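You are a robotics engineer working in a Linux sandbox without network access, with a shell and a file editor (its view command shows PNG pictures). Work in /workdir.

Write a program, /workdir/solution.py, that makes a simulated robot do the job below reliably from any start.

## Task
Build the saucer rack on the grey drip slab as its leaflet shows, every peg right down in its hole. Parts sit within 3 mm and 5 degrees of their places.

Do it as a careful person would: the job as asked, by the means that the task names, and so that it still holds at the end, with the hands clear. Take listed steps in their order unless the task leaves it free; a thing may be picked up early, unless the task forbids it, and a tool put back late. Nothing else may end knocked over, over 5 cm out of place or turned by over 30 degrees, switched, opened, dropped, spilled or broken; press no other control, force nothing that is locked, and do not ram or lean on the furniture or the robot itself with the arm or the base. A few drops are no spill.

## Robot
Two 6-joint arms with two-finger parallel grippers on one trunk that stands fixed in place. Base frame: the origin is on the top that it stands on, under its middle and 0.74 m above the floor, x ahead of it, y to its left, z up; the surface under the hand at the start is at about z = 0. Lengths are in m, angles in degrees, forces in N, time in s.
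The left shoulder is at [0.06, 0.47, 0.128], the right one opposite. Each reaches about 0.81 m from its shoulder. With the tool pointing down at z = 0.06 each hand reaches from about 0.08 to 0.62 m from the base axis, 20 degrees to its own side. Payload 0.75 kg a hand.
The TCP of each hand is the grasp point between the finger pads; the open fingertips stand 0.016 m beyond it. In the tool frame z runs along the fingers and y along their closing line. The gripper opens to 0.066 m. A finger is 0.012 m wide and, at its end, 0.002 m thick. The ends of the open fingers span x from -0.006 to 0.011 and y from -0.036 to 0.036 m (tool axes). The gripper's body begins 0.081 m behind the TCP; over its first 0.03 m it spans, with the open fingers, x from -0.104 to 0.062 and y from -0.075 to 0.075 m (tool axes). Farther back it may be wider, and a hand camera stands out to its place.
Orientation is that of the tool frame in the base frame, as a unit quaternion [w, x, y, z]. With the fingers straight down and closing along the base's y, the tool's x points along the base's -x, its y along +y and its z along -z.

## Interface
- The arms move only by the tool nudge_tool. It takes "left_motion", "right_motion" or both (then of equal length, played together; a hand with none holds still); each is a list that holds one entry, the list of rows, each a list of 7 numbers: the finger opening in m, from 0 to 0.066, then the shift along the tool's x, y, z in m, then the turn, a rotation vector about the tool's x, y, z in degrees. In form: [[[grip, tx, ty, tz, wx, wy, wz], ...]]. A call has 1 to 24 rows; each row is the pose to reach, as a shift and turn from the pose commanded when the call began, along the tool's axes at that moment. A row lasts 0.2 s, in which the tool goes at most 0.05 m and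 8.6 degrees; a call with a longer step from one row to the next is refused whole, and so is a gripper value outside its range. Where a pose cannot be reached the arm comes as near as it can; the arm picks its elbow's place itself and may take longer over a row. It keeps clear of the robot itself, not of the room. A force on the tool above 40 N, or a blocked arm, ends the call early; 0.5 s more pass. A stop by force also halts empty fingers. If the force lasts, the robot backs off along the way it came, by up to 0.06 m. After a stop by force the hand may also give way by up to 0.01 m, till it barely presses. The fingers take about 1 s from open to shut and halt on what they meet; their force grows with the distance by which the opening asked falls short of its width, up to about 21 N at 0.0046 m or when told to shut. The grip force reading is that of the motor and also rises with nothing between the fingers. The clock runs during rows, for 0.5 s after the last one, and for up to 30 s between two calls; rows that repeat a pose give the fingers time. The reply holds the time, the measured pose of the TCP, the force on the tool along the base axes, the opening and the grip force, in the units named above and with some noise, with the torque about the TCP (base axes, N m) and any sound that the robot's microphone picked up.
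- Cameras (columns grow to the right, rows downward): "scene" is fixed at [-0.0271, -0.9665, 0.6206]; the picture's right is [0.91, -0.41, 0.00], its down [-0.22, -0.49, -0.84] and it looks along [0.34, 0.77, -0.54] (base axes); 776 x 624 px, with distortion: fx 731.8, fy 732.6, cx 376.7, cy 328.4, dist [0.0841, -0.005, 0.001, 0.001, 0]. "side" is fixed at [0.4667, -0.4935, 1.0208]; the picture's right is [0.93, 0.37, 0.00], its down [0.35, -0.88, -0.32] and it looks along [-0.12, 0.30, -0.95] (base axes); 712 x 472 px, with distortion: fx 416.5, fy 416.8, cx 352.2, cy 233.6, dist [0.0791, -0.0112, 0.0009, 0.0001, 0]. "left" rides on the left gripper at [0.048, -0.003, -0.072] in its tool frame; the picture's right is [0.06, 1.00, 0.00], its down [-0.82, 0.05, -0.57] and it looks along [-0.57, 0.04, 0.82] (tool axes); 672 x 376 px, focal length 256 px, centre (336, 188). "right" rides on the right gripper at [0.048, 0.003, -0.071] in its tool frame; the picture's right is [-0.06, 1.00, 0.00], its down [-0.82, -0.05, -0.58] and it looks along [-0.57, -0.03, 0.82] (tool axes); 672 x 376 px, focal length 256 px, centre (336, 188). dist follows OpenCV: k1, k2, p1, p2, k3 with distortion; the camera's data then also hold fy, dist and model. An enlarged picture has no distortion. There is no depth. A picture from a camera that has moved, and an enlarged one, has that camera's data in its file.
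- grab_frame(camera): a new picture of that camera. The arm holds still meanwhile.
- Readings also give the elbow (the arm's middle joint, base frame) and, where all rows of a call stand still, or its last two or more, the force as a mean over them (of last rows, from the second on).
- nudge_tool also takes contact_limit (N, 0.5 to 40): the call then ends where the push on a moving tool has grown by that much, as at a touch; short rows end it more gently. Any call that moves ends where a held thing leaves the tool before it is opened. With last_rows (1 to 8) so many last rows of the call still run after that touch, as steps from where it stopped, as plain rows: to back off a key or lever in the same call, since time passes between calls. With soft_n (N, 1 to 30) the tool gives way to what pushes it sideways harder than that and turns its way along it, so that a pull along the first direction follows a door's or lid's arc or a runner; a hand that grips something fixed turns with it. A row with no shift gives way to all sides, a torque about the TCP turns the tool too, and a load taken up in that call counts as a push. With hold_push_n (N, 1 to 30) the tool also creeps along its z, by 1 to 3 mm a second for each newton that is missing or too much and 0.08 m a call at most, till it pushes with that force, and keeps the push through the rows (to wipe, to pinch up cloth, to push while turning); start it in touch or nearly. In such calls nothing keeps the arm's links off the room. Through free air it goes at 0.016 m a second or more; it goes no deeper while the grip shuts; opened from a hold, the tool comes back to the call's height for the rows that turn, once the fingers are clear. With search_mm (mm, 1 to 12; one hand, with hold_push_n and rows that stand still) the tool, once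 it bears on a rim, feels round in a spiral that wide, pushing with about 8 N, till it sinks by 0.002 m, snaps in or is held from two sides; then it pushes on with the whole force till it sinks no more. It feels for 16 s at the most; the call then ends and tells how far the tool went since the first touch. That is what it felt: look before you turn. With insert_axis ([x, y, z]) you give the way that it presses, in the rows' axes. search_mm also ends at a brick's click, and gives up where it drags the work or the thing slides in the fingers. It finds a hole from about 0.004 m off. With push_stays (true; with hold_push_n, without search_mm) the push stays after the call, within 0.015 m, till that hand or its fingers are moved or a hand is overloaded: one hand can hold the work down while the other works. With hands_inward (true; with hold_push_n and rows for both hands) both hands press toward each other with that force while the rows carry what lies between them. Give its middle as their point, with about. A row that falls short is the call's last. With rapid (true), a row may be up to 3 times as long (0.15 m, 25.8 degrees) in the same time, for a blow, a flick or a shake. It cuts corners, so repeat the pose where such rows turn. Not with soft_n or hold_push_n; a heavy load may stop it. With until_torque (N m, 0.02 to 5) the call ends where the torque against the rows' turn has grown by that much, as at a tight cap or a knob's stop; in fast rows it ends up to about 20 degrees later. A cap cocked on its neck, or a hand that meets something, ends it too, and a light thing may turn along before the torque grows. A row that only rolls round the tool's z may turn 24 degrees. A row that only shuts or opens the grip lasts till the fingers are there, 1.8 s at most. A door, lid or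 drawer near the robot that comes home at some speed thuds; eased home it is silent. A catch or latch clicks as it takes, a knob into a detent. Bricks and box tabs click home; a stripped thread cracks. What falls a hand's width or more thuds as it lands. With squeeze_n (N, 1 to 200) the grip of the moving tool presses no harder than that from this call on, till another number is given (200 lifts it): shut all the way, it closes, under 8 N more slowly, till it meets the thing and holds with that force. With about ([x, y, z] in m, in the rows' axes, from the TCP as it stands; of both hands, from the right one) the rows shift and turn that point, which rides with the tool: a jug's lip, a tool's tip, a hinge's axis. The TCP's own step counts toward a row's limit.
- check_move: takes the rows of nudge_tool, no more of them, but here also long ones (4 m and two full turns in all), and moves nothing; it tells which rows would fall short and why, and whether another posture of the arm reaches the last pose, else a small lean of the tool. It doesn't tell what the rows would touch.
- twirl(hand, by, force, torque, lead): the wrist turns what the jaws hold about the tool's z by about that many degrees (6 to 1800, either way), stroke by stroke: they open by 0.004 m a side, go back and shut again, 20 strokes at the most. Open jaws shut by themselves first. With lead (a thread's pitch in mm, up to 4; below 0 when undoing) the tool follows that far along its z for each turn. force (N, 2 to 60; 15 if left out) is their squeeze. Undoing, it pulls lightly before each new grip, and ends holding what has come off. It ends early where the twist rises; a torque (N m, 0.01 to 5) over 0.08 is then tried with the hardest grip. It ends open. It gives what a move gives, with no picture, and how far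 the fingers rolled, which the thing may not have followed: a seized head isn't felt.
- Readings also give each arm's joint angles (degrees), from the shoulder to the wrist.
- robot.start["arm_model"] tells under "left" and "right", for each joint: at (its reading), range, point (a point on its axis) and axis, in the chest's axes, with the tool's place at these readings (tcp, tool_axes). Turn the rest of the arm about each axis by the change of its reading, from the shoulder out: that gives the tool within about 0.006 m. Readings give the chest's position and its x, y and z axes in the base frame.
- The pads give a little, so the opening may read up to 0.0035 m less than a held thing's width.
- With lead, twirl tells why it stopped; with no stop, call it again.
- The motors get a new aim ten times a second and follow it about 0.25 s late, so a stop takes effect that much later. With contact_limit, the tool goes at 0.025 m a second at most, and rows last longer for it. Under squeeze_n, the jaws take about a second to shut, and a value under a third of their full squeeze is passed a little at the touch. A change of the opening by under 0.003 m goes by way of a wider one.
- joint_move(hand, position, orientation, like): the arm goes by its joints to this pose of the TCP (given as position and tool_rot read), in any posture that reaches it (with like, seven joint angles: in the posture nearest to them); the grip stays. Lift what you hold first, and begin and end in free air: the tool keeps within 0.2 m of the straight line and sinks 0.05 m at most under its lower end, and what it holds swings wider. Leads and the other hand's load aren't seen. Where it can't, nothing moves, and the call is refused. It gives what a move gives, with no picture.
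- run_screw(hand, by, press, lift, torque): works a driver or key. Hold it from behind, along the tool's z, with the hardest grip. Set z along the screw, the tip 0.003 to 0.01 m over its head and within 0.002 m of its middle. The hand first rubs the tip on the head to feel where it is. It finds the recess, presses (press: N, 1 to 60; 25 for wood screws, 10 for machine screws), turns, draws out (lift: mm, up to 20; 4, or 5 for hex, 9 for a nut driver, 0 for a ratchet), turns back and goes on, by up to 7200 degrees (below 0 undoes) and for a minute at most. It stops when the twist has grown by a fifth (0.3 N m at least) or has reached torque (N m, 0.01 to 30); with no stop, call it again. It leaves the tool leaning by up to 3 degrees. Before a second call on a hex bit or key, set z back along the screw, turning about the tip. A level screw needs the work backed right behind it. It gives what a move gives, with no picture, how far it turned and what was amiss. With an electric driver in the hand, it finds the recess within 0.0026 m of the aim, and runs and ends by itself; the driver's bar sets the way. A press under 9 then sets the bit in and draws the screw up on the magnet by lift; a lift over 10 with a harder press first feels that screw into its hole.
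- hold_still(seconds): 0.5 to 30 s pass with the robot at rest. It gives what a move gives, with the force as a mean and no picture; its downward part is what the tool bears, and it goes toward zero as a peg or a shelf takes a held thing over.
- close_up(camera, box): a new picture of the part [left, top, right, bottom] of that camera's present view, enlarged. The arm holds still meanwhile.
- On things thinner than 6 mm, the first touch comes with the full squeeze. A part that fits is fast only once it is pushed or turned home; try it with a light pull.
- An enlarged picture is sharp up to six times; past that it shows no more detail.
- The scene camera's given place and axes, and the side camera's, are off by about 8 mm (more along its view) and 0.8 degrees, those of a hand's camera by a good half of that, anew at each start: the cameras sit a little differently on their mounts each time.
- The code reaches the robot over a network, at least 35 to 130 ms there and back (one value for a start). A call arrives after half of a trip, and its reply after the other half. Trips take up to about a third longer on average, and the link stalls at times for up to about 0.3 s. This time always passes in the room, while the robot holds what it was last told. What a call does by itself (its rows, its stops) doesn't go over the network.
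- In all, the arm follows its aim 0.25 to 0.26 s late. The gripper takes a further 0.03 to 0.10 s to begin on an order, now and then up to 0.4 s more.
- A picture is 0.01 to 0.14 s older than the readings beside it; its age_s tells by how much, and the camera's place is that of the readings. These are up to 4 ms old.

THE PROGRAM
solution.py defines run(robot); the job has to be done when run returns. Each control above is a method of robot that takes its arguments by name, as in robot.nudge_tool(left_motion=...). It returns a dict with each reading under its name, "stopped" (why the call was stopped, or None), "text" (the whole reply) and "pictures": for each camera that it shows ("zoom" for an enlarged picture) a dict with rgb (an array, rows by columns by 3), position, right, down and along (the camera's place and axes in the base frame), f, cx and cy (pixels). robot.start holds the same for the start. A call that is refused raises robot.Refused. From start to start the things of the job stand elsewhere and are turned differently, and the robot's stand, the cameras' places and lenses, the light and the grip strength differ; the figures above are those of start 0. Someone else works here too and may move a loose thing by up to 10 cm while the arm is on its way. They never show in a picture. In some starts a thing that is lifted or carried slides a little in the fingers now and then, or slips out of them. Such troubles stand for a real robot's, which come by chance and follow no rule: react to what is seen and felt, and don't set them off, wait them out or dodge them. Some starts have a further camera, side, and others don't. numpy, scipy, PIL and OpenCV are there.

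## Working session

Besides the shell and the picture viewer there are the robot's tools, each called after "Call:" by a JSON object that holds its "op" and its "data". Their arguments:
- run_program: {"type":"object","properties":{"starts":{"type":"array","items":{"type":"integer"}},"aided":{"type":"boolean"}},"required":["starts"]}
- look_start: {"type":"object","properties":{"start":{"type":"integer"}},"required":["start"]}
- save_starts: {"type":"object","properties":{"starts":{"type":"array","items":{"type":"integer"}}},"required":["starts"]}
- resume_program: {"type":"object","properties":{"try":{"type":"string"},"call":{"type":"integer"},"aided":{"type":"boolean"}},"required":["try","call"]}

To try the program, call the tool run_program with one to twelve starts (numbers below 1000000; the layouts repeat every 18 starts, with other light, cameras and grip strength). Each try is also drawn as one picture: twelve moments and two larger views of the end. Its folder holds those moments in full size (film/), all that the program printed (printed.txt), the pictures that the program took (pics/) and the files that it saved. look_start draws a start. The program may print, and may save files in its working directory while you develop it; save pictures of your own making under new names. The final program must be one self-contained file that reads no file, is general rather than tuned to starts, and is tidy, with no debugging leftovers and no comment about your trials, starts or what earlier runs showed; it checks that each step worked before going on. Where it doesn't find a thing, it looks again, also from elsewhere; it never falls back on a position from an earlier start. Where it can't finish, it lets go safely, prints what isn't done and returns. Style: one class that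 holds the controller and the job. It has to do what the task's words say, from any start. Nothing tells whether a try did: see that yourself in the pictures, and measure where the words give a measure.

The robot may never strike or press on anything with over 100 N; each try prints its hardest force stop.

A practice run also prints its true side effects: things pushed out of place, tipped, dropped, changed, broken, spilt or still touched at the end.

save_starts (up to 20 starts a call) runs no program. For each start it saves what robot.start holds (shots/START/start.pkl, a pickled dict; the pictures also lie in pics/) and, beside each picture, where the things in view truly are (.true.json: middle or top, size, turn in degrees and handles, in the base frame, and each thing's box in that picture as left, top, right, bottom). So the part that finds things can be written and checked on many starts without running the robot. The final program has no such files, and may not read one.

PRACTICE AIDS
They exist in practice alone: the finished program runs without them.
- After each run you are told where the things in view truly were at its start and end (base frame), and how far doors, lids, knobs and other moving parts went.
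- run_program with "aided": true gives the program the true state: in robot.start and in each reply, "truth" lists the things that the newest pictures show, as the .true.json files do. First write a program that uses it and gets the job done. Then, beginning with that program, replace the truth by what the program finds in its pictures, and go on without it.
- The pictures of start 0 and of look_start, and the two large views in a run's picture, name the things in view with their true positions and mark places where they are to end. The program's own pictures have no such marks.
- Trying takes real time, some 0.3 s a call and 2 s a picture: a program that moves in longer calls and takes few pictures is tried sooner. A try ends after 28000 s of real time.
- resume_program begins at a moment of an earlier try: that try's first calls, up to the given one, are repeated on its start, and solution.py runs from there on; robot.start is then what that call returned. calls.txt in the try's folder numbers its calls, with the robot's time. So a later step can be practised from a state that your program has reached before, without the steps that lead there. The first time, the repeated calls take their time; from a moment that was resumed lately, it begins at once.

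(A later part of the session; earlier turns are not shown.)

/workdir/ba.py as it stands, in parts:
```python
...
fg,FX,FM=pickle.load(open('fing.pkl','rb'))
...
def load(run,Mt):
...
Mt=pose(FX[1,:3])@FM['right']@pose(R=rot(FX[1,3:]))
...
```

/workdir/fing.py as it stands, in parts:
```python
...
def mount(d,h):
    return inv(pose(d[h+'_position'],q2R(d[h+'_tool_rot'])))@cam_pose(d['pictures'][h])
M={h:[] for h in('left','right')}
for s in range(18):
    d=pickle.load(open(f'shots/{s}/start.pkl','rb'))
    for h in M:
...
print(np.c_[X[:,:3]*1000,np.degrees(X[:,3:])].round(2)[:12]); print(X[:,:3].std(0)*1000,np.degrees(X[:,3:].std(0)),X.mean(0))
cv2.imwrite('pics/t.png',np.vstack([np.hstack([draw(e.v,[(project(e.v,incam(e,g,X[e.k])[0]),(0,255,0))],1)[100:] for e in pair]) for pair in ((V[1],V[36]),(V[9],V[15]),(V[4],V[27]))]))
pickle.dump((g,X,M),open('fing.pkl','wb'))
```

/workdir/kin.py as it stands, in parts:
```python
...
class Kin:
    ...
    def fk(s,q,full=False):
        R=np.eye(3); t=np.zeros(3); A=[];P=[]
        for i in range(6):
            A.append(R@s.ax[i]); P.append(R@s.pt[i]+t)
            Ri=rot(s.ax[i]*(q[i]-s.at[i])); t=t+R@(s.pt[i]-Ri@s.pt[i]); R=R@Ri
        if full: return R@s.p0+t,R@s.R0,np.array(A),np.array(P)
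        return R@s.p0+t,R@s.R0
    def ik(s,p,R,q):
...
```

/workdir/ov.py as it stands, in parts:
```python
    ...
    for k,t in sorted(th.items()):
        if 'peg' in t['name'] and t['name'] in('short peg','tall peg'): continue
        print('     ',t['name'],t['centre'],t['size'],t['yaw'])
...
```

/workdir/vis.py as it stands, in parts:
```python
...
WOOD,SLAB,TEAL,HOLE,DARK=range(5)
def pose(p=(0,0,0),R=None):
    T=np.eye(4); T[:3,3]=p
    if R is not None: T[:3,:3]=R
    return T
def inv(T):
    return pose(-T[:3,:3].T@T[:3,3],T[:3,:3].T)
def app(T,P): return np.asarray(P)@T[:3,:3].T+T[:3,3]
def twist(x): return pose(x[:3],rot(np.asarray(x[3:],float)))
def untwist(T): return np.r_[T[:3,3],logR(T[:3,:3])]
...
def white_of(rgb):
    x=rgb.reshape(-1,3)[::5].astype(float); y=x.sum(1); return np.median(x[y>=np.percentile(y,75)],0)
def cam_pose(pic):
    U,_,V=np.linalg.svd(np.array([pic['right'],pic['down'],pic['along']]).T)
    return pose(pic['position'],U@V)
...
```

```bash
cd /workdir
cat > kfit.py <<'EOF'
from vis import *
from kin import Kin,J
import pickle
from scipy.optimize import least_squares
from ba import Mt,FM
D=pickle.load(open('cams2.pkl','rb'))
K=Kin(pickle.load(open('shots/0/start.pkl','rb'))['arm_model']['right'])
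for d in D:
    r=d['e']['r']; T=d['T']@inv(FM['right'])
    d['q']=K.ik(T[:3,3],T[:3,:3],np.radians(r['right_joint angles'])[J])
    d['Tr']=T
    Tt=d['Tc']@inv(Mt); d['Tt']=Tt
    d['dq']=K.ik(Tt[:3,3],Tt[:3,:3],d['q'])-d['q']
    d['sd']=np.sqrt(np.diag(np.linalg.inv(d['H']+np.eye(6)*1e2)))
    p,R,A,P=K.fk(d['q'],True)
    pts=[(P[1]+P[2])/2,(P[2]+P[4])/2,P[4]+R@[-.01,0,.08]]; ms=[.8,.9,.9]
    d['tau']=np.array([sum(A[j]@np.cross(c-P[j],[0,0,-9.8*m]) for c,m,f in zip(pts,ms,(1,3,5)) if j<=f) for j in range(6)])
D=[d for d in D if d['sd'][:3].max()<.001]
print(len(D))
for d in D[:45]:
    if d['f']<300: print(np.degrees(d['q']).round(0),np.degrees(d['dq']).round(2),d['tau'][1:5].round(2),((d['Tt']-d['Tr'])[:3,3]*1000).round(1))
def model(x,d,mode):
    q=d['q']+x[:6]
    if mode>0: q=q+x[15:21]*d['tau']
    if mode>1: q=q+x[21:27]*np.tanh(d['tau']/.05)
    p,R=K.fk(q)
    return twist(np.r_[x[12:15],0,0,0])@pose(p,R)@Mt@twist(x[6:12])
for mode in (0,1,2):
    def res(x,raw=False):
        E=[untwist(inv(d['Tc'])@model(x,d,mode)) for d in D]
        if raw: return np.array(E)
        out=[np.linalg.cholesky(np.linalg.inv(np.linalg.inv(d['H']+np.eye(6)*1e2)+np.diag([.0003]*3+[.001]*3)**2)).T@e for d,e in zip(D,E)]
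        return np.r_[np.concatenate(out),x/np.r_[[.1]*6,[.001]*3,[.006]*3,[.001]*3,[.05]*6,[.02]*6]]
    o=least_squares(res,np.zeros(27),loss='soft_l1'); x=o.x; E=res(x,True)
    print(mode,o.cost,E[:,:3].std(0)*1000,np.degrees(E[:,3:].std(0)))
    print(' off',np.degrees(x[:6]).round(2),'mount',x[6:9]*1000,np.degrees(x[9:12]),'base',x[12:15]*1000,'c',np.degrees(x[15:21]).round(2),'b',np.degrees(x[21:]).round(2))
EOF
time python3 kfit.py
```

```text
92
[50. -2. 88.  0. 94. 50.] [-1.21 -1.21  1.27  4.72 -1.51 -0.16] [5.04 4.02 0.07 0.06] [-7.7  5.   1.4]
[51. -2. 89. -0. 94. 51.] [-1.22 -1.23  1.33  4.72 -1.54 -0.18] [5.06 4.01 0.07 0.05] [-7.8  4.8  1.2]
[51. -2. 89.  0. 94. 51.] [-1.3  -1.21  1.31  4.77 -1.52 -0.26] [5.06 4.01 0.07 0.05] [-7.5  4.6  1.2]
[ 55.  -4. 106.  -0.  78.  55.] [-1.13 -1.1   1.07  4.68 -1.41 -0.02] [4.8  3.93 0.07 0.05] [-7.8  5.   1.5]
[47.  4. 99. 14. 91. 45.] [-1.37 -1.23  1.29  4.84 -1.63 -0.37] [ 5.48  3.76 -0.11 -0.11] [-5.1  6.8  4.8]
[ 65. -10. 115. -19.  68.  72.] [-0.8  -0.88  0.92  4.37 -1.07  0.45] [4.13 3.97 0.28 0.1 ] [-9.8  1.2 -3.7]
[ 51.  -1. 103.  -0.  78. -39.] [-1.55 -1.04  1.14  4.95 -1.34 -0.48] [ 5.09  3.95 -0.05  0.07] [-6.3  4.   1.1]
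[ 51.  -1. 103.  -0.  78. 141.] [-1.2  -0.68  0.64  4.54 -1.13  0.01] [ 4.98  3.82  0.05 -0.07] [-5.7  5.8  1.5]
[ 42.   9.  89.  20. 104.  43.] [-1.52 -1.26  1.36  4.84 -1.63 -0.54] [ 5.97  3.74 -0.19 -0.19] [-3.4  6.2  6.2]
[ 33.  30.  71.  14. 100.  33.] [-1.69 -1.29  1.85  4.92 -1.91 -0.78] [ 8.04  3.73 -0.12 -0.18] [-1.1  4.   4.7]
[  1.  11. 104.  11.  87.  22.] [-2.14 -1.02  1.26  5.04 -1.55 -1.21] [ 5.94  3.4  -0.09 -0.2 ] [2.2 5.2 2.9]
[ 50.  33.  52.   2. 120.   5.] [-1.58 -1.53  2.29  4.97 -2.09 -0.46] [ 8.3   3.73 -0.02 -0.22] [-3.5  1.5  0.9]
[ 83. -31. 126.  19.  87.  80.] [ 0.78 -0.66  0.35  4.28 -1.9   1.87] [ 1.7   3.94 -0.14 -0.02] [-15.7   5.9   5.5]
[ 34. -43. 137.  16.  88.  92.] [-1.21 -1.28  0.38  4.8  -0.64 -0.03] [ 0.5   3.92 -0.11 -0.03] [-6.  11.7  6.1]
[ 40. -24. 118.  16.  86.  69.] [-1.27 -1.26  0.85  4.73 -1.2  -0.16] [ 2.58  3.98 -0.12  0.02] [-5.8  8.6  5.9]
[  7. -51. 129.  16. 109.  65.] [-3.03 -1.27  0.36  4.96 -0.24 -1.78] [-0.36  3.84 -0.11 -0.04] [-1.5 11.8  4.9]
[ 57. -36. 133.  12.  78. 110.] [-0.2  -1.    0.38  4.38 -1.03  0.97] [ 1.2   3.95 -0.06  0.02] [-10.4   9.    5. ]
[ 43. -34. 117.  12. 102.  75.] [-0.84 -1.21  0.65  4.73 -1.1   0.2 ] [ 1.29  3.9  -0.06 -0.03] [-9.5  9.6  3.9]
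[ 43. -38. 132.   9.  85.  78.] [-0.86 -1.3   0.61  4.68 -0.92  0.26] [ 1.06  3.99 -0.02  0.03] [-8.7 10.2  3.7]
[ 49. -17. 104.   9.  90.  97.] [-0.84 -1.09  0.86  4.5  -1.33  0.19] [ 3.27  3.99 -0.02  0.03] [-8.5  7.4  3.9]
[ 57. -38. 128.   1.  90.  89.] [-0.21 -1.1   0.52  4.58 -0.84  0.84] [ 1.01  3.97  0.08 -0.  ] [-12.9   8.3   1.2]
[ 60.  -6.  97.  10. 103.  23.] [-1.1  -1.12  1.08  4.83 -1.5  -0.03] [ 4.47  3.88 -0.09 -0.09] [-9.4  5.6  3.1]
[ 70. -45. 130.   4.  94.  16.] [ 0.39 -1.2   0.54  4.59 -0.88  1.46] [ 0.37  4.05 -0.03  0.1 ] [-16.    5.    1.8]
[ 73. -42. 134.  -1.  89.  24.] [ 0.28 -1.19  0.6   4.65 -0.79  1.37] [0.69 4.02 0.05 0.06] [-16.3   4.4   0.2]
[ 63.  -4. 100.   1.  95.  28.] [-1.09 -1.07  1.04  4.83 -1.4  -0.01] [ 4.76  3.88  0.03 -0.06] [-10.    4.8   0.9]
[58. -4. 99. -2. 97. 15.] [-1.23 -1.1   1.09  4.9  -1.35 -0.11] [ 4.73  3.89  0.05 -0.07] [-9.6  4.7 -0.1]
[ 44. -28. 116.  -3. 100.  -2.] [-1.5  -1.34  0.83  4.99 -0.9  -0.41] [ 2.03  3.96  0.04 -0.  ] [-10.    7.5  -0.3]
[ 61. -23. 113.  -3.  88.   2.] [-1.05 -1.13  0.84  4.8  -1.04  0.02] [2.75 4.08 0.03 0.11] [-11.3   4.9   0.4]
[ 48.   1. 103.  -7.  95.  -7.] [-1.56 -1.15  1.16  4.99 -1.37 -0.42] [ 5.06  3.72  0.07 -0.14] [-8.4  4.7 -1.6]
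[ 62. -15. 105.  -2.  84. 175.] [-0.83 -0.6   0.58  4.36 -1.05  0.26] [ 3.56  3.95  0.04 -0.02] [-9.2  5.5  0.3]
[ 40. -13. 113.   6.  76. 160.] [-1.27 -0.72  0.59  4.57 -1.09 -0.14] [ 3.66  3.89 -0.04 -0.03] [-4.3  7.4  3. ]
[ 49. -19. 116.   1.  75. 175.] [-1.17 -0.66  0.46  4.51 -0.91 -0.01] [ 3.08  3.94 -0.01  0.  ] [-6.4  6.8  2.1]
[ 23. -19. 113.   7.  78. 147.] [-4.6  -1.74  1.98  7.13 -1.48 -4.15] [ 3.1   3.98 -0.04  0.02] [-1.9  0.1  2.5]
[ 33. -19. 112.   2.  92. 144.] [-1.82 -0.27  0.23  4.96 -0.86 -1.21] [ 2.92  3.83  0.03 -0.13] [-3.1  9.3  1.1]
[ 10. -17. 124.   9.  75. 126.] [-1.85 -0.91  0.72  4.83 -1.12 -0.78] [ 3.06  3.72 -0.04 -0.07] [1.  7.8 3.4]
[ 19. -13. 119.  14.  72. 130.] [-1.78 -0.82  0.67  4.88 -1.09 -0.69] [ 3.6   3.76 -0.1  -0.04] [1.1 6.8 5.1]
[ 10. -16. 118.  14.  75. 117.] [-2.16 -0.9   0.74  5.06 -1.09 -1.08] [ 3.3   3.86 -0.09 -0.02] [1.8 6.  5.2]
[ 43.   5. 103.   2.  84.  11.] [-1.58 -1.14  1.29  4.96 -1.57 -0.53] [ 5.53  3.7  -0.01 -0.07] [-5.6  5.8  1.3]
0 283.5226844109475 [0.7417 1.2521 0.4423] [0.3388 0.1602 0.1233]
 off [-1.77 -0.12 -0.21  4.87 -0.93 -0.69] mount [-0.1685 -0.6568 -0.9931] [-0.1159  0.1096  0.1008] base [-4.5518 -2.2103 -1.7535] c [0. 0. 0. 0. 0. 0.] b [0. 0. 0. 0. 0. 0.]
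1 258.80392076215094 [0.7379 1.2306 0.4154] [0.3386 0.1519 0.1178]
 off [-1.77  0.   -0.47  4.83 -0.95 -0.7 ] mount [-0.2229 -0.5334 -1.2252] [-0.0964  0.1083  0.1064] base [-4.895  -2.3253 -1.8373] c [ 0.   -0.01  0.06 -0.66  0.31  1.35] b [0. 0. 0. 0. 0. 0.]
2 249.98474900140192 [0.7377 1.2259 0.417 ] [0.3361 0.1469 0.1176]
 off [-1.75  0.02 -0.39  4.82 -0.97 -0.69] mount [-0.226  -0.5694 -1.0957] [-0.1002  0.1102  0.1082] base [-4.9171 -2.4447 -1.5994] c [ 0.   -0.02  0.04  0.33 -0.07 -0.11] b [-0.    0.01 -0.02 -0.11  0.05  0.11]
real	0m31.029s
user	0m34.679s
sys	0m0.071s
```

```bash
cd /workdir
cat > kfit2.py <<'EOF'
exec(open('kfit.py').read().split("print(len(D))")[0])
D=[d for d in D if abs(np.degrees(d['dq'][3])-4.7)<1]
def model(x,d):
    q=d['q']+x[:6]+x[15:21]*d['tau']+x[21:27]*np.sin(d['q'])+x[27:33]*np.cos(d['q'])+x[36:42]*d['dir']
    p,R=K.fk(q)
    return twist(np.r_[x[12:15],x[33:36]])@pose(p,R)@Mt@twist(x[6:12])
for d in D:
    e=d['e']; qc=K.ik(e['cp'],e['cR'],d['q']); d['dir']=np.clip((qc-d['q'])/np.radians([.3,.57,.6,.15,.2,.35]),-1,1)*(np.abs(qc-d['q']).max()<.03)
for d in D: d['L']=np.linalg.cholesky(np.linalg.inv(np.linalg.inv(d['H']+np.eye(6)*1e2)+np.diag([.0002]*3+[.0007]*3)**2)).T
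for name,sel in (('off',[]),('tau',range(15,21)),('sin',range(21,33)),('baserot',range(33,36))):
    idx=list(range(15))+list(sel); sig=np.r_[[.1]*6,[.001]*3,[.006]*3,[.01]*3,[.05]*6,[.02]*12,[.02]*3,[.01]*6][idx]
    def res(z,raw=False):
        x=np.zeros(42); x[idx]=z
        E=[untwist(inv(d['Tc'])@model(x,d)) for d in D]
        if raw: return np.array([untwist(inv(d['Tc']@inv(Mt))@model(x,d)@inv(Mt)) for d in D])
        return np.r_[np.concatenate([d['L']@e for d,e in zip(D,E)]),z/sig]
    o=least_squares(res,np.zeros(len(idx)),loss='soft_l1',x_scale=sig); x=o.x; E=res(x,True)
    print(name,round(o.cost,1),'tcp resid',np.median(abs(E[:,:3]),0)*1480,np.degrees(np.median(abs(E[:,3:]),0))*1.48)
    print(' off',np.degrees(x[:6]).round(2),'mount',x[6:9]*1000,np.degrees(x[9:12]),'base',x[12:15]*1000,np.degrees(x[15:]).round(2))
    if name=='off': print(np.c_[E[:,:3]*1000,np.degrees(E[:,3:])].round(2)[::3])
EOF
time OMP_NUM_THREADS=1 python3 kfit2.py
```

```text
off 334.9 tcp resid [0.2031 0.1878 0.1777] [0.113  0.0718 0.0549]
 off [-1.76 -0.14 -0.2   4.87 -0.93 -0.68] mount [-0.1977 -0.6503 -1.0377] [-0.1156  0.1093  0.1045] base [-4.4189 -2.1754 -1.8269] []
[[-0.04 -0.27 -0.05 -0.11  0.07  0.01]
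 [ 0.    0.08  0.21 -0.14  0.1   0.01]
 [ 0.06 -0.17 -0.14 -0.05 -0.11 -0.03]
 [-0.4  -0.14 -0.3  -0.08  0.2  -0.1 ]
 [-1.17  0.29  0.66  0.28  0.42  0.09]
 [-0.17 -0.38 -0.2   0.2  -0.09  0.04]
 [ 0.04 -0.19  0.26 -0.09  0.   -0.09]
 [ 0.19  0.18 -0.07 -0.03  0.05 -0.  ]
 [ 0.05 -0.04 -0.36 -0.07  0.09  0.06]
 [-0.09  0.25  0.03 -0.12  0.14  0.07]
 [-0.62  0.02 -0.4  -0.37 -0.04  0.04]
 [-0.07  0.08  0.03 -0.05  0.    0.04]
 [ 0.18  0.32 -0.83  0.23  0.14  0.05]
 [-1.1  -1.96 -0.08 -0.43  0.11  0.46]
 [ 0.24 -0.6   0.02 -0.1  -0.31 -0.06]
 [ 0.14 -0.08  0.    0.21  0.07 -0.02]
 [-0.3  -0.12 -0.19 -0.07  0.12 -0.05]
 [ 0.26 -0.63  0.1  -0.02 -0.14  0.01]
 [-0.05  0.25 -0.07  0.04  0.07  0.03]
 [ 0.42 -0.04 -0.45  0.14 -0.13  0.05]
 [ 0.15  0.12  0.04  0.08 -0.02  0.03]
 [ 0.11  0.28  0.12  0.08 -0.04  0.06]
 [-0.12  0.04  0.13  0.04 -0.03  0.04]
 [ 0.05  0.12 -0.01  0.08 -0.03  0.06]
 [ 0.13  0.33  0.09  0.09 -0.03  0.07]
 [ 0.08  0.07 -0.27  0.07  0.    0.02]
 [ 0.19  0.29  0.02  0.1  -0.03  0.06]
 [ 0.06  0.23 -0.2   0.06  0.01  0.02]
 [ 0.26 -0.04 -0.03  0.05 -0.01  0.02]
 [-0.    0.09  0.06  0.08 -0.02  0.03]
 [-0.1   0.34 -0.2   0.05 -0.    0.01]]
tau 303.2 tcp resid [0.2288 0.1931 0.1755] [0.0837 0.0649 0.0475]
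 off [-1.76 -0.02 -0.37  4.83 -0.94 -0.69] mount [-0.2406 -0.5363 -1.2489] [-0.1013  0.1125  0.1117] base [-4.7777 -2.2829 -1.8717] [-0.   -0.01  0.03 -0.62  0.32  1.23]
sin 294.1 tcp resid [0.1857 0.1764 0.1556] [0.0844 0.0607 0.0503]
 off [-1.37 -0.1  -0.18  3.81 -0.89 -0.64] mount [-0.2557 -0.3567 -1.5325] [-0.1195  0.1239  0.1213] base [-4.559  -2.2169 -2.1618] [-0.18 -0.11  0.01  0.5  -0.07 -0.06 -0.33 -0.02  0.05  1.    0.04 -0.  ]
baserot 185.7 tcp resid [0.2038 0.1871 0.2396] [0.0369 0.0402 0.0425]
 off [-1.5   0.31 -0.13  4.91 -0.96 -0.66] mount [-0.256  -0.745  -0.8741] [-0.1322  0.1158  0.1166] base [-1.2127 -1.6763 -0.0996] [ 0.23 -0.43 -0.21]
real	0m30.647s
user	0m30.059s
sys	0m0.150s
```

```bash
cd /workdir
cat > stiff.py <<'EOF'
from kin import *
import pickle
K=Kin(pickle.load(open('shots/0/start.pkl','rb'))['arm_model']['right'])
X=[];Y=[]
for run,n in(('003',999),('004',27)):
  for e in pickle.load(open(f'runs/{run}_start0/log.pkl','rb'))[:n]:
    if 'start' in e or e.get('pic') or e['h']!='right': continue
    r=e['r']; q=np.radians(r['right_joint angles'])[J]
    qc=K.ik(e['cp'],e['cR'],q); p,R,A,P=K.fk(q,True)
    Jm=np.vstack([np.cross(A,p-P).T,A.T])
    X.append(qc-q); Y.append(Jm.T@np.r_[r['right_wrist_force'],r['right_ft_torque']])
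X=np.array(X);Y=np.array(Y)
for j in range(6):
    a=np.polyfit(X[:,j],Y[:,j],1); print(j,a,np.corrcoef(X[:,j],Y[:,j])[0,1],Y[:,j].std(),np.degrees(X[:,j].std()))
EOF
python3 stiff.py
cat > leaf.py <<'EOF'
from vis import *
import pickle
ims=[]
for s in range(18):
    d=pickle.load(open(f'shots/{s}/start.pkl','rb')); p=d['pictures']['side']
    xs,ys=np.meshgrid(np.arange(.72,-.03,-.0025),np.arange(.3,-.66,-.0025),indexing='ij')
    P=app(inv(cam_pose(p)),np.dstack([xs,ys,0*xs]).reshape(-1,3))
    u=cv2.projectPoints(P,np.zeros(3),np.zeros(3),np.array([[p['f'],0,p['cx']-.5],[0,p['fy'],p['cy']-.5],[0,0,1]]),np.array(p['dist'],float))[0].reshape(*xs.shape,2).astype(np.float32)
    im=cv2.remap(p['rgb'],u[...,0],u[...,1],cv2.INTER_LINEAR); im=np.clip(im/white_of(p['rgb'])*220,0,255).astype(np.uint8)[:,:,::-1].copy()
    cv2.line(im,(0,88),(400,88),(0,0,255)); cv2.line(im,(120,0),(120,400),(0,255,0)); cv2.putText(im,str(s),(5,20),0,.7,(0,255,255),2)
    ims.append(im)
ims+=[im*0]*2
cv2.imwrite('pics/t.png',np.vstack([np.hstack(ims[5*i:5*i+5]) for i in range(4)]))
EOF
python3 leaf.py
```

```text
0 [-19.4208  -0.0279] -0.40551593506606604 0.19778506034047305 0.23662318619398884
1 [1.5364 0.0156] 0.030931567452809488 0.3721322579153848 0.4292608143701236
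2 [-104.2324    0.0666] -0.8614313588575065 1.0689021451705594 0.5061489836931475
3 [-2.357  -0.0201] -0.06656986119122563 0.13400508750546183 0.21684905552612446
4 [74.9536  0.1057] 0.383023078622023 0.590357607637411 0.17285026848629215
5 [-6.6307  0.0002] -0.7617994953578988 0.04515374894602904 0.29723234480371685
```

View /workdir/pics/t.png

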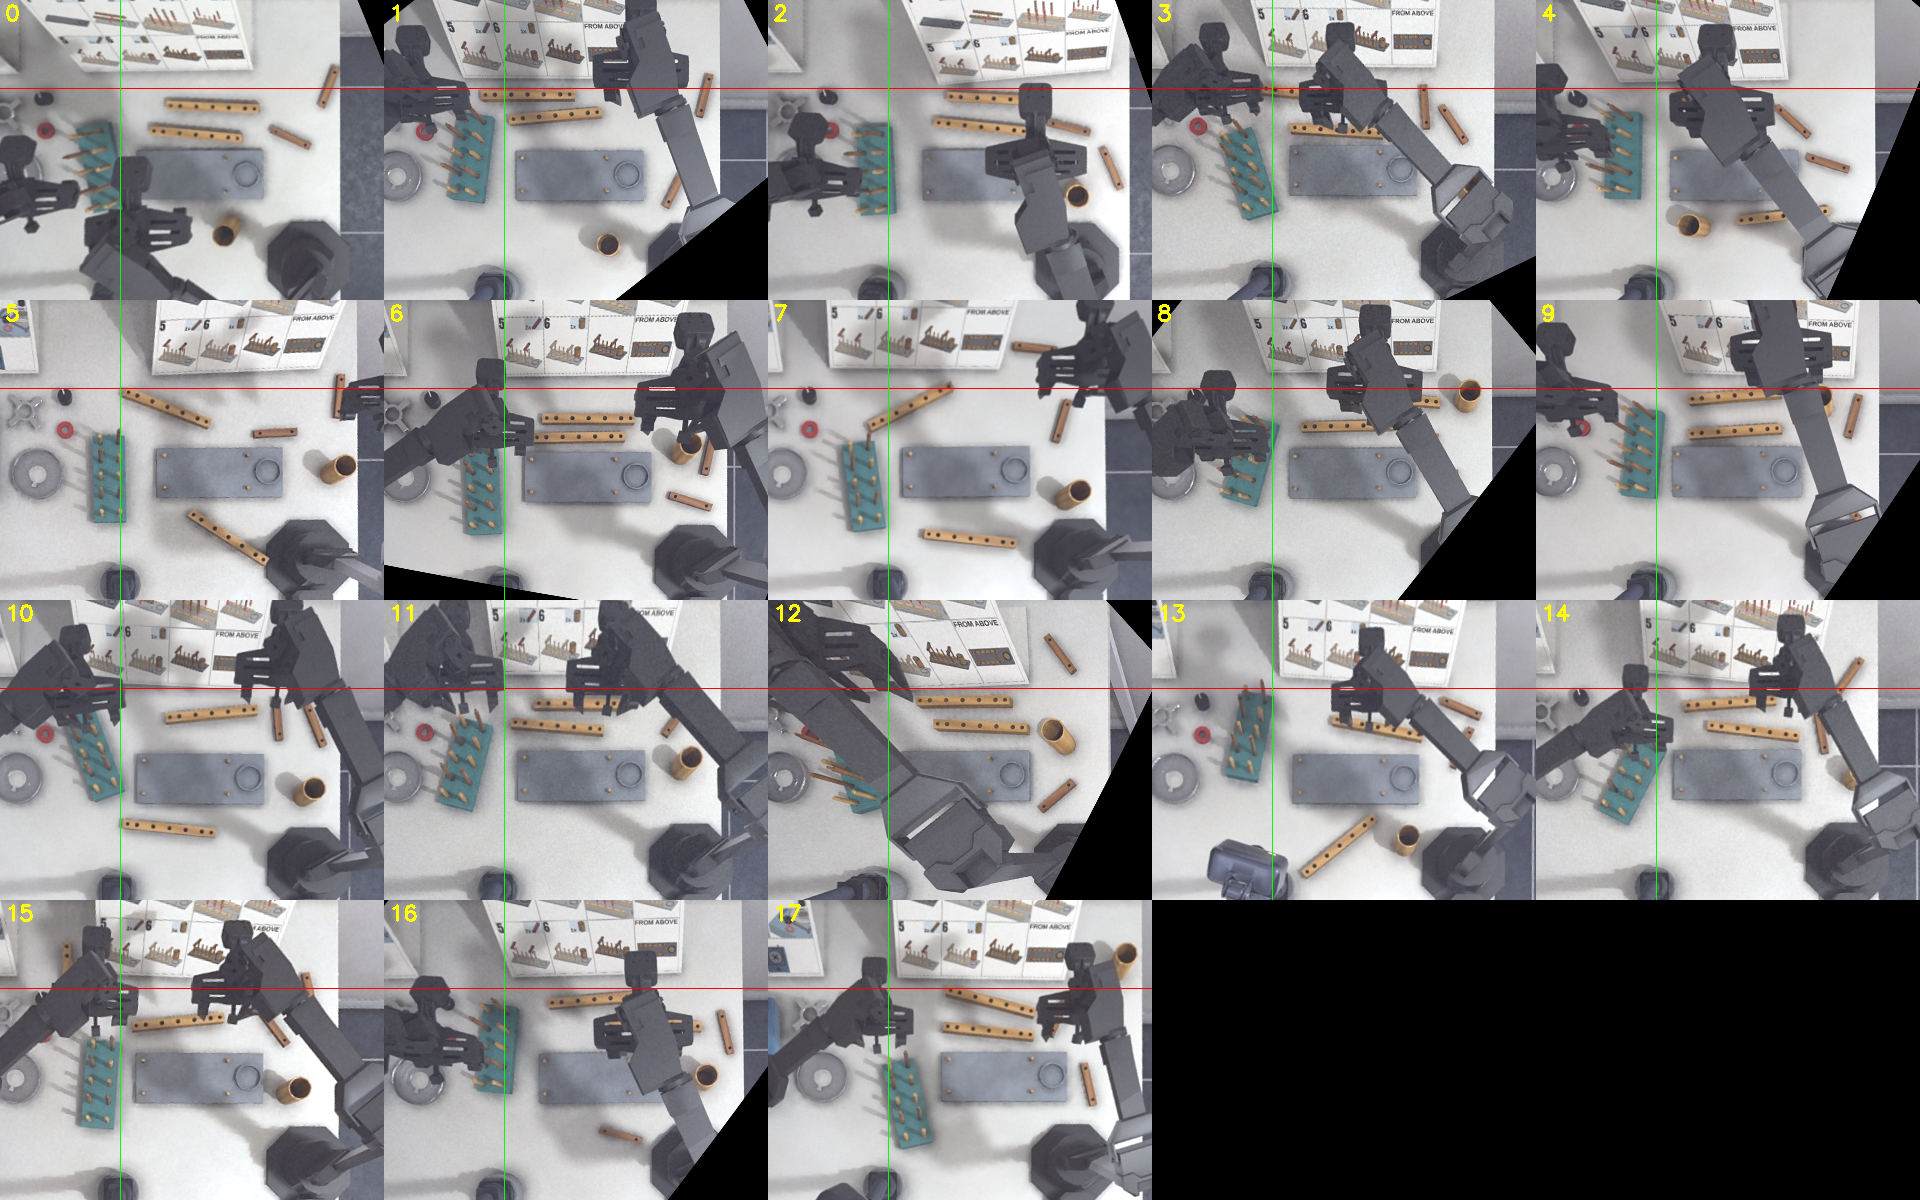

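```bash
mkdir -p /workdir/src; cd /workdir
cat > src/a_base.py <<'EOF'
"""Builds the saucer rack: rails, short pegs, tall pegs, handle bars, teaspoon holder.

The hand camera's pictures are matched with edge models of the parts. One Kalman filter holds the
poses of all parts and the calibration of the arms, so every move is planned in the true frame.
Poses are 4 x 4 matrices, lengths are in metres and angles in radians.
"""
from types import SimpleNamespace as Record

import cv2
import numpy as np
from scipy.spatial import ConvexHull
from scipy.spatial.transform import Rotation

MM = 0.001
DEG = np.pi / 180
UP = np.array([0.0, 0.0, 1.0])

# Kinds of edge: outlines of wood, of the slab and of the peg holder, rims of holes, fingers.
WOOD, SLATE, TEAL, HOLE, DARK = range(5)

# The rack, in the slab's frame (x towards the ring). A part's origin is the middle of its underside.
SLAB_TOP = 12 * MM
PIN_TOP = 26 * MM
RAIL_X, RAIL_Y = -36 * MM, 40 * MM
PIN_X = 103 * MM
RAIL_TOP = 18 * MM
RING_X, RING_TOP = 116 * MM, 18 * MM
SHORT_HOLES = (-40 * MM, 0.0, 40 * MM)
TALL_HOLES = (-80 * MM, 80 * MM)
SHOULDER, TALL_TOP = 100 * MM, 112 * MM
HOLDER_TOP, HOLDER_FLOOR = 22 * MM, 6 * MM
HOLDER_HOLES = [(44 * MM * i, 22 * MM * j) for i in range(-2, 3) for j in (-1, 1)]

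# boxes: (low corner, high corner); rods: (x, y, foot, top, radius, chamfer below, chamfer above);
# holes: (x, z, radius); all in mm.
SHAPES = {
    "slab": Record(edge=SLATE, boxes=[((-157.75, -61.65, 2.3), (157.75, 61.65, 10.05))], holes=[],
                   rods=[(x, y, 12, 26, 4, 0, 1.1) for x in (-139, 67) for y in (-40, 40)]),
    "holder": Record(edge=TEAL, boxes=[((-106, -39.9, 0), (106, 39.9, 21.8))], rods=[], holes=[]),
    "rail": Record(edge=WOOD, boxes=[((-114, -11.05, 0), (114, 11.05, 17.85))], rods=[],
                   holes=[(x, 17.85, 5.45) for x in (-80, -40, 0, 40, 80)]
                   + [(x, 17.85, 4.65) for x in (-103, 103)]),
    "bar": Record(edge=WOOD, boxes=[((-53.75, -8.65, 0.2), (53.75, 8.65, 11.8))], rods=[],
                  holes=[(x, 12, 4) for x in (-40, 40)]),
    "short peg": Record(edge=WOOD, boxes=[], holes=[], rods=[(0, 0, 0, 70, 5, 1.4, 1.4)]),
    "tall peg": Record(edge=WOOD, boxes=[], holes=[],
                       rods=[(0, 0, 0, 100, 5, 1.4, 0.5), (0, 0, 100, 112, 3, 0, 1.2)]),
    "cup": Record(edge=WOOD, boxes=[], holes=[], rods=[(0, 0, 0, 80, 27, 0.5, 1.0)]),
}

# The hand in the tool frame, in mm. For a finger, y counts outwards from its gripping face.
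OPEN = 0.066
FINGER_EDGES = [((7.15, 2.83, 16), (12.0, 11.8, -6.5), (1, 1, 0)),
                ((7.15, -0.08, 16), (-2.4, -0.11, 16), (0, -1, 1)),
                ((-2.4, -0.11, 16), (-15.8, 3.63, -20.8), (-1, -1, 0))]
FINGER_HULLS = [
    [(7.2, 0, 16), (7.2, 2.9, 16), (-2.4, 0, 16), (-2.4, 2.9, 16), (16, 4, -25), (16, 19.2, -25),
     (-19.2, 4.5, -30), (-19.2, 21, -30)],
    [(16, 4, -25), (16, 22, -25), (22, 5, -33), (22, 24, -33), (27, 6, -42), (27, 26, -42),
     (25, 7, -55), (25, 26, -55), (-19.2, 4.5, -30), (-19.2, 22, -30), (-32, 7, -60), (-32, 26, -60)]]
HAND_BOXES = [((-34, -58, -82), (22, 58, -58)), ((-36, -76, -130), (22, 76, -76)),
              ((-108, -26, -165), (-30, 26, -80)), ((20, -13, -94), (66, 16, -62)),
              ((-38, -38, -235), (38, 38, -130))]


# ---------------------------------------------------------------- poses

def turn(vector):
    """The rotation matrix of a rotation vector."""
    return cv2.Rodrigues(np.asarray(vector, float))[0]


def pose(position=(0, 0, 0), rotation=None):
    result = np.eye(4)
    result[:3, 3] = position
    if rotation is not None:
        result[:3, :3] = rotation
    return result


def flat(x, y, z=0.0, yaw=0.0):
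    """An upright pose."""
    return pose((x, y, z), turn(yaw * UP))


def inverse(frame):
    return pose(-frame[:3, :3].T @ frame[:3, 3], frame[:3, :3].T)


def apply(frame, points):
    return np.asarray(points) @ frame[:3, :3].T + frame[:3, 3]


def shifted(frame, shift):
    return pose(frame[:3, 3] + shift, frame[:3, :3])


def from_step(step):
    """The pose given by a shift and a rotation vector."""
    return pose(step[:3], turn(step[3:]))


def to_step(frame):
    return np.r_[frame[:3, 3], Rotation.from_matrix(frame[:3, :3]).as_rotvec()]


def between(start, end, share):
    return start @ from_step(share * to_step(inverse(start) @ end))


def apart(first, second):
    """The distance and the angle between two poses."""
    step = to_step(inverse(first) @ second)
    return np.linalg.norm(step[:3]), np.linalg.norm(step[3:])


def heading(frame):
    return np.arctan2(frame[1, 0], frame[0, 0])


def lean_of(frame):
    return np.arccos(np.clip(frame[2, 2], -1, 1))


def pointing_down(yaw, pitch=0.0, roll=0.0):
    """A tool orientation. The camera looks towards yaw; a positive pitch swings the fingers that way."""
    return turn(yaw * UP) @ np.diag([-1.0, 1.0, -1.0]) @ turn([0, -pitch, 0]) @ turn([roll, 0, 0])


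def spread(shift, angle):
    """Six standard deviations from shifts in mm and angles in degrees (each one value or three)."""
    return np.r_[np.broadcast_to(shift, 3) * MM, np.broadcast_to(angle, 3) * DEG]


# ---------------------------------------------------------------- kinematics

def forward(arm, joints):
    """The tool's pose relative to the shoulder, and the direction and a point of each joint axis."""
    links = (0 * UP, arm.upper, 0 * UP, arm.fore * UP, 0 * UP, arm.hand * UP)
    rotation, point, axes, points = np.eye(3), np.zeros(3), [], []
    for angle, axis, link in zip(joints, np.eye(3)[[2, 1, 1, 2, 1, 2]], links):
        axes.append(rotation @ axis)
        points.append(point)
        rotation = rotation @ turn(angle * axis)
        point = point + rotation @ link
    return pose(point, rotation), np.array(axes), np.array(points)


def backward(arm, tool):
    """The elbow-up joint angles for a tool pose relative to the shoulder, or None if too far."""
    wrist = tool[:3, 3] - arm.hand * tool[:3, 2]
    upper, span = np.linalg.norm(arm.upper), np.linalg.norm(wrist)
    cosine = (span ** 2 - upper ** 2 - arm.fore ** 2) / (2 * upper * arm.fore)
    if abs(cosine) > 1:
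        return None
    bend, crank = np.arccos(cosine), np.arctan2(arm.upper[0], arm.upper[2])
    waist = np.arctan2(wrist[1], wrist[0])
    shoulder = (np.arctan2(np.hypot(wrist[0], wrist[1]), wrist[2]) - crank
                - np.arctan2(arm.fore * np.sin(bend), upper + arm.fore * cosine))
    rest = (turn(waist * UP) @ turn([0, shoulder + bend + crank, 0])).T @ tool[:3, :3]
    return np.array([waist, shoulder, bend + crank, np.arctan2(rest[1, 2], rest[0, 2]),
                     np.arccos(np.clip(rest[2, 2], -1, 1)), np.arctan2(rest[2, 1], -rest[2, 0])])


# ---------------------------------------------------------------- shapes

def box_outline(eye, low, high, kind, step):
    """Samples (points, tangents, outward directions, kinds) on the outline of a box seen from eye."""
    corners, pieces = np.array([low, high]), []
    for along in range(3):
        b, c = (along + 1) % 3, (along + 2) % 3
        count = max(2, int((high[along] - low[along]) / step))
        for i, j in ((0, 0), (0, 1), (1, 0), (1, 1)):
            out = np.zeros(3)
            out[b], out[c] = 2 * i - 1, 2 * j - 1
            if ((eye[b] - corners[i, b]) * out[b] > 0) == ((eye[c] - corners[j, c]) * out[c] > 0):
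                continue
            points = np.zeros((count, 3))
            points[:, along] = np.linspace(low[along] + 3 * MM, high[along] - 3 * MM, count)
            points[:, b], points[:, c] = corners[i, b], corners[j, c]
            pieces.append((points, np.tile(np.eye(3)[along], (count, 1)), np.tile(out, (count, 1)),
                           np.full(count, kind)))
    return pieces


def circle(centre, radius, count, kind):
    angles = (np.arange(count) + 0.5) * 2 * np.pi / count
    out = np.c_[np.cos(angles), np.sin(angles), np.zeros(count)]
    return centre + radius * out, np.cross(UP, out), out, np.full(count, kind)


def rod_outline(eye, rod, step):
    """Samples on the outline of an upright wooden rod with chamfered ends."""
    x, y, foot, top, radius, below, above = rod
    towards, pieces = eye[:2] - (x, y), []
    distance = np.linalg.norm(towards)
    if distance > 1.05 * radius:
        count = max(2, int((top - foot) / step))
        heights = foot + below + (np.arange(count) + 0.5) / count * (top - foot - below - above)
        for side in (-1, 1):
            angle = np.arctan2(towards[1], towards[0]) + side * np.arccos(radius / distance)
            out = np.array([np.cos(angle), np.sin(angle), 0.0])
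            pieces.append((np.array([x, y, 0]) + radius * out + heights[:, None] * UP,
                           np.tile(UP, (count, 1)), np.tile(out, (count, 1)), np.full(count, WOOD)))
    count = max(16, int(4 * np.pi * radius / step))
    for height, chamfer, way in ((foot, below, -1), (top, above, 1)):
        rims = [(radius, height - way * chamfer, (1, 0), (1, way)),
                (radius - chamfer, height, (1, way), (0, way))]
        for size, z, face_a, face_b in rims:
            points, tangents, out, kinds = circle(np.array([x, y, z]), size, count, WOOD)
            sight = np.c_[((eye - points) * out).sum(1), (eye - points)[:, 2]]
            keep = (sight @ face_a > 0) != (sight @ face_b > 0)
            out = out * (face_a[0] + face_b[0]) + (face_a[1] + face_b[1]) * UP
            pieces.append((points[keep], tangents[keep], out[keep], kinds[keep]))
    return pieces


def outline(kind, eye, step):
    """All edge samples of a part seen from eye, in the part's frame."""
    shape, pieces = SHAPES[kind], []
    for low, high in shape.boxes:
        pieces += box_outline(eye, np.array(low) * MM, np.array(high) * MM, shape.edge, 1.5 * step)
    for rod in shape.rods:
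        pieces += rod_outline(eye, np.array(rod) * MM, step)
    for x, z, radius in shape.holes:
        if eye[2] > z * MM + 0.3 * np.hypot(eye[0] - x * MM, eye[1]):
            count = int(np.clip(8 * radius * MM / step, 8, 24))
            pieces.append(circle(np.array([x, 0, z]) * MM, radius * MM, count, HOLE))
    return [np.concatenate(column) for column in zip(*pieces)]


def entry(kind, eye, rays, shrink, wood_only=False):
    """For each ray eye + t * ray, the t at which it enters the part, or infinity."""
    shape, first = SHAPES[kind], np.full(len(rays), np.inf)
    rays = np.where(np.abs(rays) < 1e-9, 1e-9, rays)
    for low, high in shape.boxes if shape.edge == WOOD or not wood_only else []:
        a, b = (np.array(low) * MM + shrink - eye) / rays, (np.array(high) * MM - shrink - eye) / rays
        near, far = np.minimum(a, b).max(1), np.maximum(a, b).min(1)
        first = np.where((near < far) & (far > 0), np.minimum(first, near), first)
    for rod in shape.rods:
        x, y, foot, top, radius, below, above = np.array(rod) * MM
        offset = eye[:2] - (x, y)
        a, b = (rays[:, :2] ** 2).sum(1), rays[:, :2] @ offset
        square = b * b - a * (offset @ offset - (radius - shrink) ** 2)
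        root = np.sqrt(np.maximum(square, 0))
        low = (foot + (max(shrink, below) if below else 0) - eye[2]) / rays[:, 2]
        high = (top - max(shrink, above) - eye[2]) / rays[:, 2]
        near = np.maximum((-b - root) / a, np.minimum(low, high))
        far = np.minimum((-b + root) / a, np.maximum(low, high))
        first = np.where((square > 0) & (near < far) & (far > 0), np.minimum(first, near), first)
    return first


def finger_points(points, gap, side):
    return (np.array(points) * MM + [0, gap / 2, 0]) * [1, side, 1]


# ---------------------------------------------------------------- pictures

def table_white(rgb):
    """The colour of the white table top, taken from the bright quarter of a picture."""
    pixels = rgb.reshape(-1, 3)[::5].astype(float)
    brightness = pixels.sum(1)
    return np.median(pixels[brightness >= np.percentile(brightness, 75)], 0)


def camera_pose(picture):
    axes = np.array([picture["right"], picture["down"], picture["along"]]).T
    return pose(picture["position"], Rotation.from_matrix(axes).as_matrix())


def make_view(picture, white):
    """A picture as three channels: warmth (red less blue), greenness and brightness."""
    rgb = cv2.GaussianBlur(picture["rgb"].astype(np.float32), (0, 0), 0.7) / np.float32(white)
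    channels = np.dstack([rgb[..., 0] - rgb[..., 2], rgb[..., 1] - rgb[..., 0], rgb.mean(2)])
    return Record(channels=channels, focal=picture["f"], size=np.array(rgb.shape[1::-1]),
                  centre=np.array([picture["cx"], picture["cy"]]) - 0.5)


def project(view, points):
    return view.centre + view.focal * points[..., :2] / np.maximum(points[..., 2:], MM)


def inside(view, pixels, border):
    return ((pixels > border) & (pixels < view.size - 1 - border)).all(-1)


def sample(image, pixels):
    pixels = pixels.astype(np.float32)
    return cv2.remap(image, pixels[..., 0], pixels[..., 1], cv2.INTER_LINEAR,
                     borderMode=cv2.BORDER_REPLICATE)


def edge_normals(view, points, tangents, outward):
    """The pixels of edge samples given in the camera frame, and their outward normals."""
    pixels = project(view, points)
    normals = (project(view, points + 1e-4 * tangents) - pixels)[:, ::-1] * [1, -1]
    normals /= np.linalg.norm(normals, axis=1, keepdims=True) + 1e-12
    way = (normals * (project(view, points + 1e-4 * outward) - pixels)).sum(1)
    return pixels, normals * np.where(way < 0, -1, 1)[:, None]


def pixel_slopes(view, points, normals):
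    """How far a sample moves along its normal for each metre that it moves in the camera frame."""
    depth = points[:, 2:]
    return view.focal / depth * np.c_[normals, -(normals * points[:, :2]).sum(1) / depth[:, 0]]


def find_edges(view, pixels, normals, kinds, reach):
    """Along each normal: the offset of the best edge of its kind, and its strength from 0 to 1."""
    half = int(np.ceil(np.max(reach))) + 4
    steps = np.arange(-half, half + 1.0)
    kinds, reach = kinds[:, None], np.reshape(reach, (-1, 1))
    aside = normals[:, ::-1] * [1, -1] * np.select([kinds == SLATE, kinds == HOLE], [3.0, 0.4], 1.0)
    lines = pixels[:, None] + steps[:, None] * normals[:, None]
    warm, green, light = np.moveaxis(
        sum(sample(view.channels, lines + k * aside[:, None]) for k in (-1, 0, 1)) / 3, 2, 0)
    cases = [kinds == WOOD, kinds == SLATE, kinds == TEAL]
    signal = np.select(cases, [warm / 0.1, -warm / 0.06, green / 0.07], -light / 0.12)
    fall = signal[:, 2:-4] - signal[:, 4:-2]
    fall = np.where(kinds == SLATE, (fall + signal[:, 1:-5] - signal[:, 5:-1]) / 2, fall)
    hue_in, hue_out = (warm / light)[:, :-6], (warm / light)[:, 6:]
    light_in, green_in = light[:, :-6], green[:, :-6]
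    likely = np.select(
        cases + [kinds == HOLE],
        [(hue_in > 0.15) & (hue_out < 0.6 * hue_in),
         (hue_in < -0.06) & (hue_out > -0.07) & (hue_out < 0.12) & (light_in > 0.33) & (green_in < 0.06),
         (green_in > 0.12 * light_in) & (hue_out < 0.15), hue_out > 0.2],
        (light_in < 0.5) & (hue_in < 0.1))
    steps = steps[3:-3]
    peak = np.zeros(fall.shape, bool)
    peak[:, 1:-1] = (fall[:, 1:-1] >= fall[:, :-2]) & (fall[:, 1:-1] > fall[:, 2:])
    score = np.where(peak & likely & (fall > 0.25) & (np.abs(steps) <= reach + 0.5),
                     np.minimum(fall, 1.5 + 0.1 * fall) * np.exp(-0.5 * (steps / reach) ** 2), 0)
    rows, best = np.arange(len(pixels)), np.clip(score.argmax(1), 1, len(steps) - 2)
    a, b, c = fall[rows, best - 1], fall[rows, best], fall[rows, best + 1]
    offsets = steps[best] + np.clip(0.5 * (a - c) / np.minimum(a - 2 * b + c, -1e-6), -0.5, 0.5)
    return offsets, np.where(score[rows, best] > 0, np.minimum(b, 1.0), 0.0)


def finger_mask(view, mount, gap):
    """The pixels that the fingers cover, with a margin."""
    mask = np.zeros(view.size[::-1], np.uint8)
    for side in (-1, 1):
        for hull in FINGER_HULLS:
            pixels = project(view, apply(inverse(mount), finger_points(hull, gap, side)))
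            cv2.fillConvexPoly(mask, cv2.convexHull(np.clip(pixels, -9e3, 9e3).astype(np.int32)), 1)
    width = 2 * int(3 + view.focal / 130) + 1
    return cv2.dilate(mask, np.ones((width, width), np.uint8)) > 0


def fit_mount(view, given, gap):
    """The camera's true pose on the hand, from the fingers' outlines, and the share of them found."""
    pieces = []
    for side in (-1, 1):
        for (start, end, out), count in zip(FINGER_EDGES, (24, 8, 24)):
            start, end = finger_points([start, end], gap, side)
            margin = 2 * MM / np.linalg.norm(end - start)
            pieces.append((np.linspace(start, end, 101)[np.linspace(100 * margin, 100 - 100 * margin,
                                                                    count).astype(int)],
                           np.tile(end - start, (count, 1)), np.tile(out, (count, 1)) * [1, side, 1]))
    points, tangents, outward = (np.concatenate(column) for column in zip(*pieces))

    def seen_from(mount):
        local = apply(inverse(mount), points)
        return (local, *edge_normals(view, local, tangents @ mount[:3, :3], outward @ mount[:3, :3]))

    local, _, normals = seen_from(given)
    shifts = np.mgrid[-12:13:1.5, -12:13:1.5, -15:16:3].reshape(3, -1).T * MM
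    pixels = project(view, local - (shifts @ given[:3, :3])[:, None])
    light = np.clip(view.channels[..., 2], 0.3, 0.55)
    contrast = sum(sample(light, pixels + d * normals) - sample(light, pixels - d * normals) for d in (3, 6))
    step = np.r_[shifts[contrast.sum(1).argmax()] @ given[:3, :3], 0, 0, 0]
    for reach in (10, 7, 4, 3, 2, 2):
        local, pixels, normals = seen_from(given @ from_step(step))
        offsets, strength = find_edges(view, pixels, normals, np.full(len(pixels), DARK), reach)
        slopes = pixel_slopes(view, local, normals)
        jacobian = -np.c_[slopes, np.cross(local, slopes)]
        weighted = jacobian.T * strength / (1 + (3 * offsets / reach) ** 2) / 0.3 ** 2
        prior = np.diag(spread(5, 0.35) ** -2.0)
        step += np.linalg.solve(weighted @ jacobian + prior, weighted @ offsets - prior @ step)
    return given @ from_step(step), np.mean((strength > 0) & (np.abs(offsets) < 1))
EOF
cat > build.py <<'EOF'
import glob,sys
src=[open(f).read().rstrip('\n') for f in sorted(glob.glob('/workdir/src/*.py'))]
out=''
for s in src: out+=s+('\n\n' if False else '\n') if not out else ('\n' if s.startswith('    ') else '\n\n')+s+'\n'
open('/workdir/core.py','w').write(out)
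for f in sys.argv[1:]: out+='\n\n'+open('/workdir/'+f).read()
open('/workdir/solution.py','w').write(out)
print(len(out.split('\n')),'lines')
EOF
python3 build.py; python3 - <<'EOF'
import sys; sys.path.insert(0,'/workdir')
from core import *
import pickle,time
np.set_printoptions(precision=2,suppress=True,linewidth=200)
g,X,M=pickle.load(open('/workdir/fing.pkl','rb'))
t=time.time()
for s in range(18):
    d=pickle.load(open(f'/workdir/shots/{s}/start.pkl','rb')); o=[]
    for k,h in enumerate(('left','right')):
        p=d['pictures'][h]; v=make_view(p,table_white(p['rgb'])); m,q=fit_mount(v,M[h],.066)
        ref=pose(X[2*s+k,:3])@M[h]@pose(rotation=turn(X[2*s+k,3:])); e=to_step(inverse(ref)@m)
        o+=[q,np.linalg.norm(e[:3])*1000,np.linalg.norm(e[3:])/DEG]
    print(s,np.array(o),end=' | ')
print(time.time()-t)
L=pickle.load(open('/workdir/runs/004_start0/log.pkl','rb'))
np.set_printoptions(precision=4)
for e in L[11:15]+L[17:22]:
    r=e['r']
    if e.get('pic'): p=list(r['pictures'].values())[0]; T=camera_pose(p)@inverse(M['right']); print(T[:3,3],Rotation.from_matrix(T[:3,:3]).as_quat())
    else: print(r['right_position'],r['right_tool_rot'])
EOF
```

```text
383 lines
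0 [0.93 0.17 0.08 0.96 0.42 0.27] | 1 [0.99 0.22 0.1  0.94 0.2  0.08] | 2 [0.93 0.05 0.02 0.97 0.09 0.03] | 3 [0.97 0.07 0.02 0.96 0.22 0.11] | 4 [0.98 0.12 0.05 1.   0.1  0.04] | 5 [1.   0.1  0.04 1.   0.14 0.06] | 6 [0.9  0.28 0.18 0.94 0.18 0.07] | 7 [0.99 0.07 0.01 0.99 0.17 0.07] | 8 [0.95 0.1  0.07 0.97 0.16 0.07] | 9 [0.93 0.08 0.03 0.98 0.12 0.05] | 10 [0.92 0.07 0.03 0.99 0.11 0.04] | 11 [0.96 0.12 0.04 1.   0.15 0.07] | 12 [0.94 0.15 0.07 0.99 0.13 0.06] | 13 [0.79 0.14 0.04 0.96 0.07 0.01] | 14 [0.93 0.09 0.02 0.96 0.1  0.03] | 15 [0.96 0.19 0.09 0.94 0.09 0.03] | 16 [0.98 0.14 0.06 0.99 0.13 0.05] | 17 [1.   0.14 0.06 0.97 0.13 0.05] | 2.03723406791687
[0.2612, -0.2011, 0.2027] [-0.255, 0.002, 0.967, 0.006]
[ 0.2609 -0.2008  0.2025] [ 0.0017  0.967   0.0067 -0.2545]
[ 0.2609 -0.2008  0.2025] [ 0.0017  0.967   0.0067 -0.2545]
[ 0.2609 -0.2008  0.2025] [ 0.0017  0.967   0.0067 -0.2545]
[0.3911, -0.1969, 0.1244] [-0.213, 0.001, 0.977, 0.004]
[ 0.391  -0.1971  0.1246] [ 0.0015  0.9769  0.0044 -0.2136]
[ 0.391  -0.1971  0.1246] [ 0.0015  0.9769  0.0044 -0.2136]
[ 0.391  -0.1971  0.1246] [ 0.0015  0.9769  0.0044 -0.2137]
[ 0.391  -0.1971  0.1246] [ 0.0015  0.9769  0.0044 -0.2137]
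```

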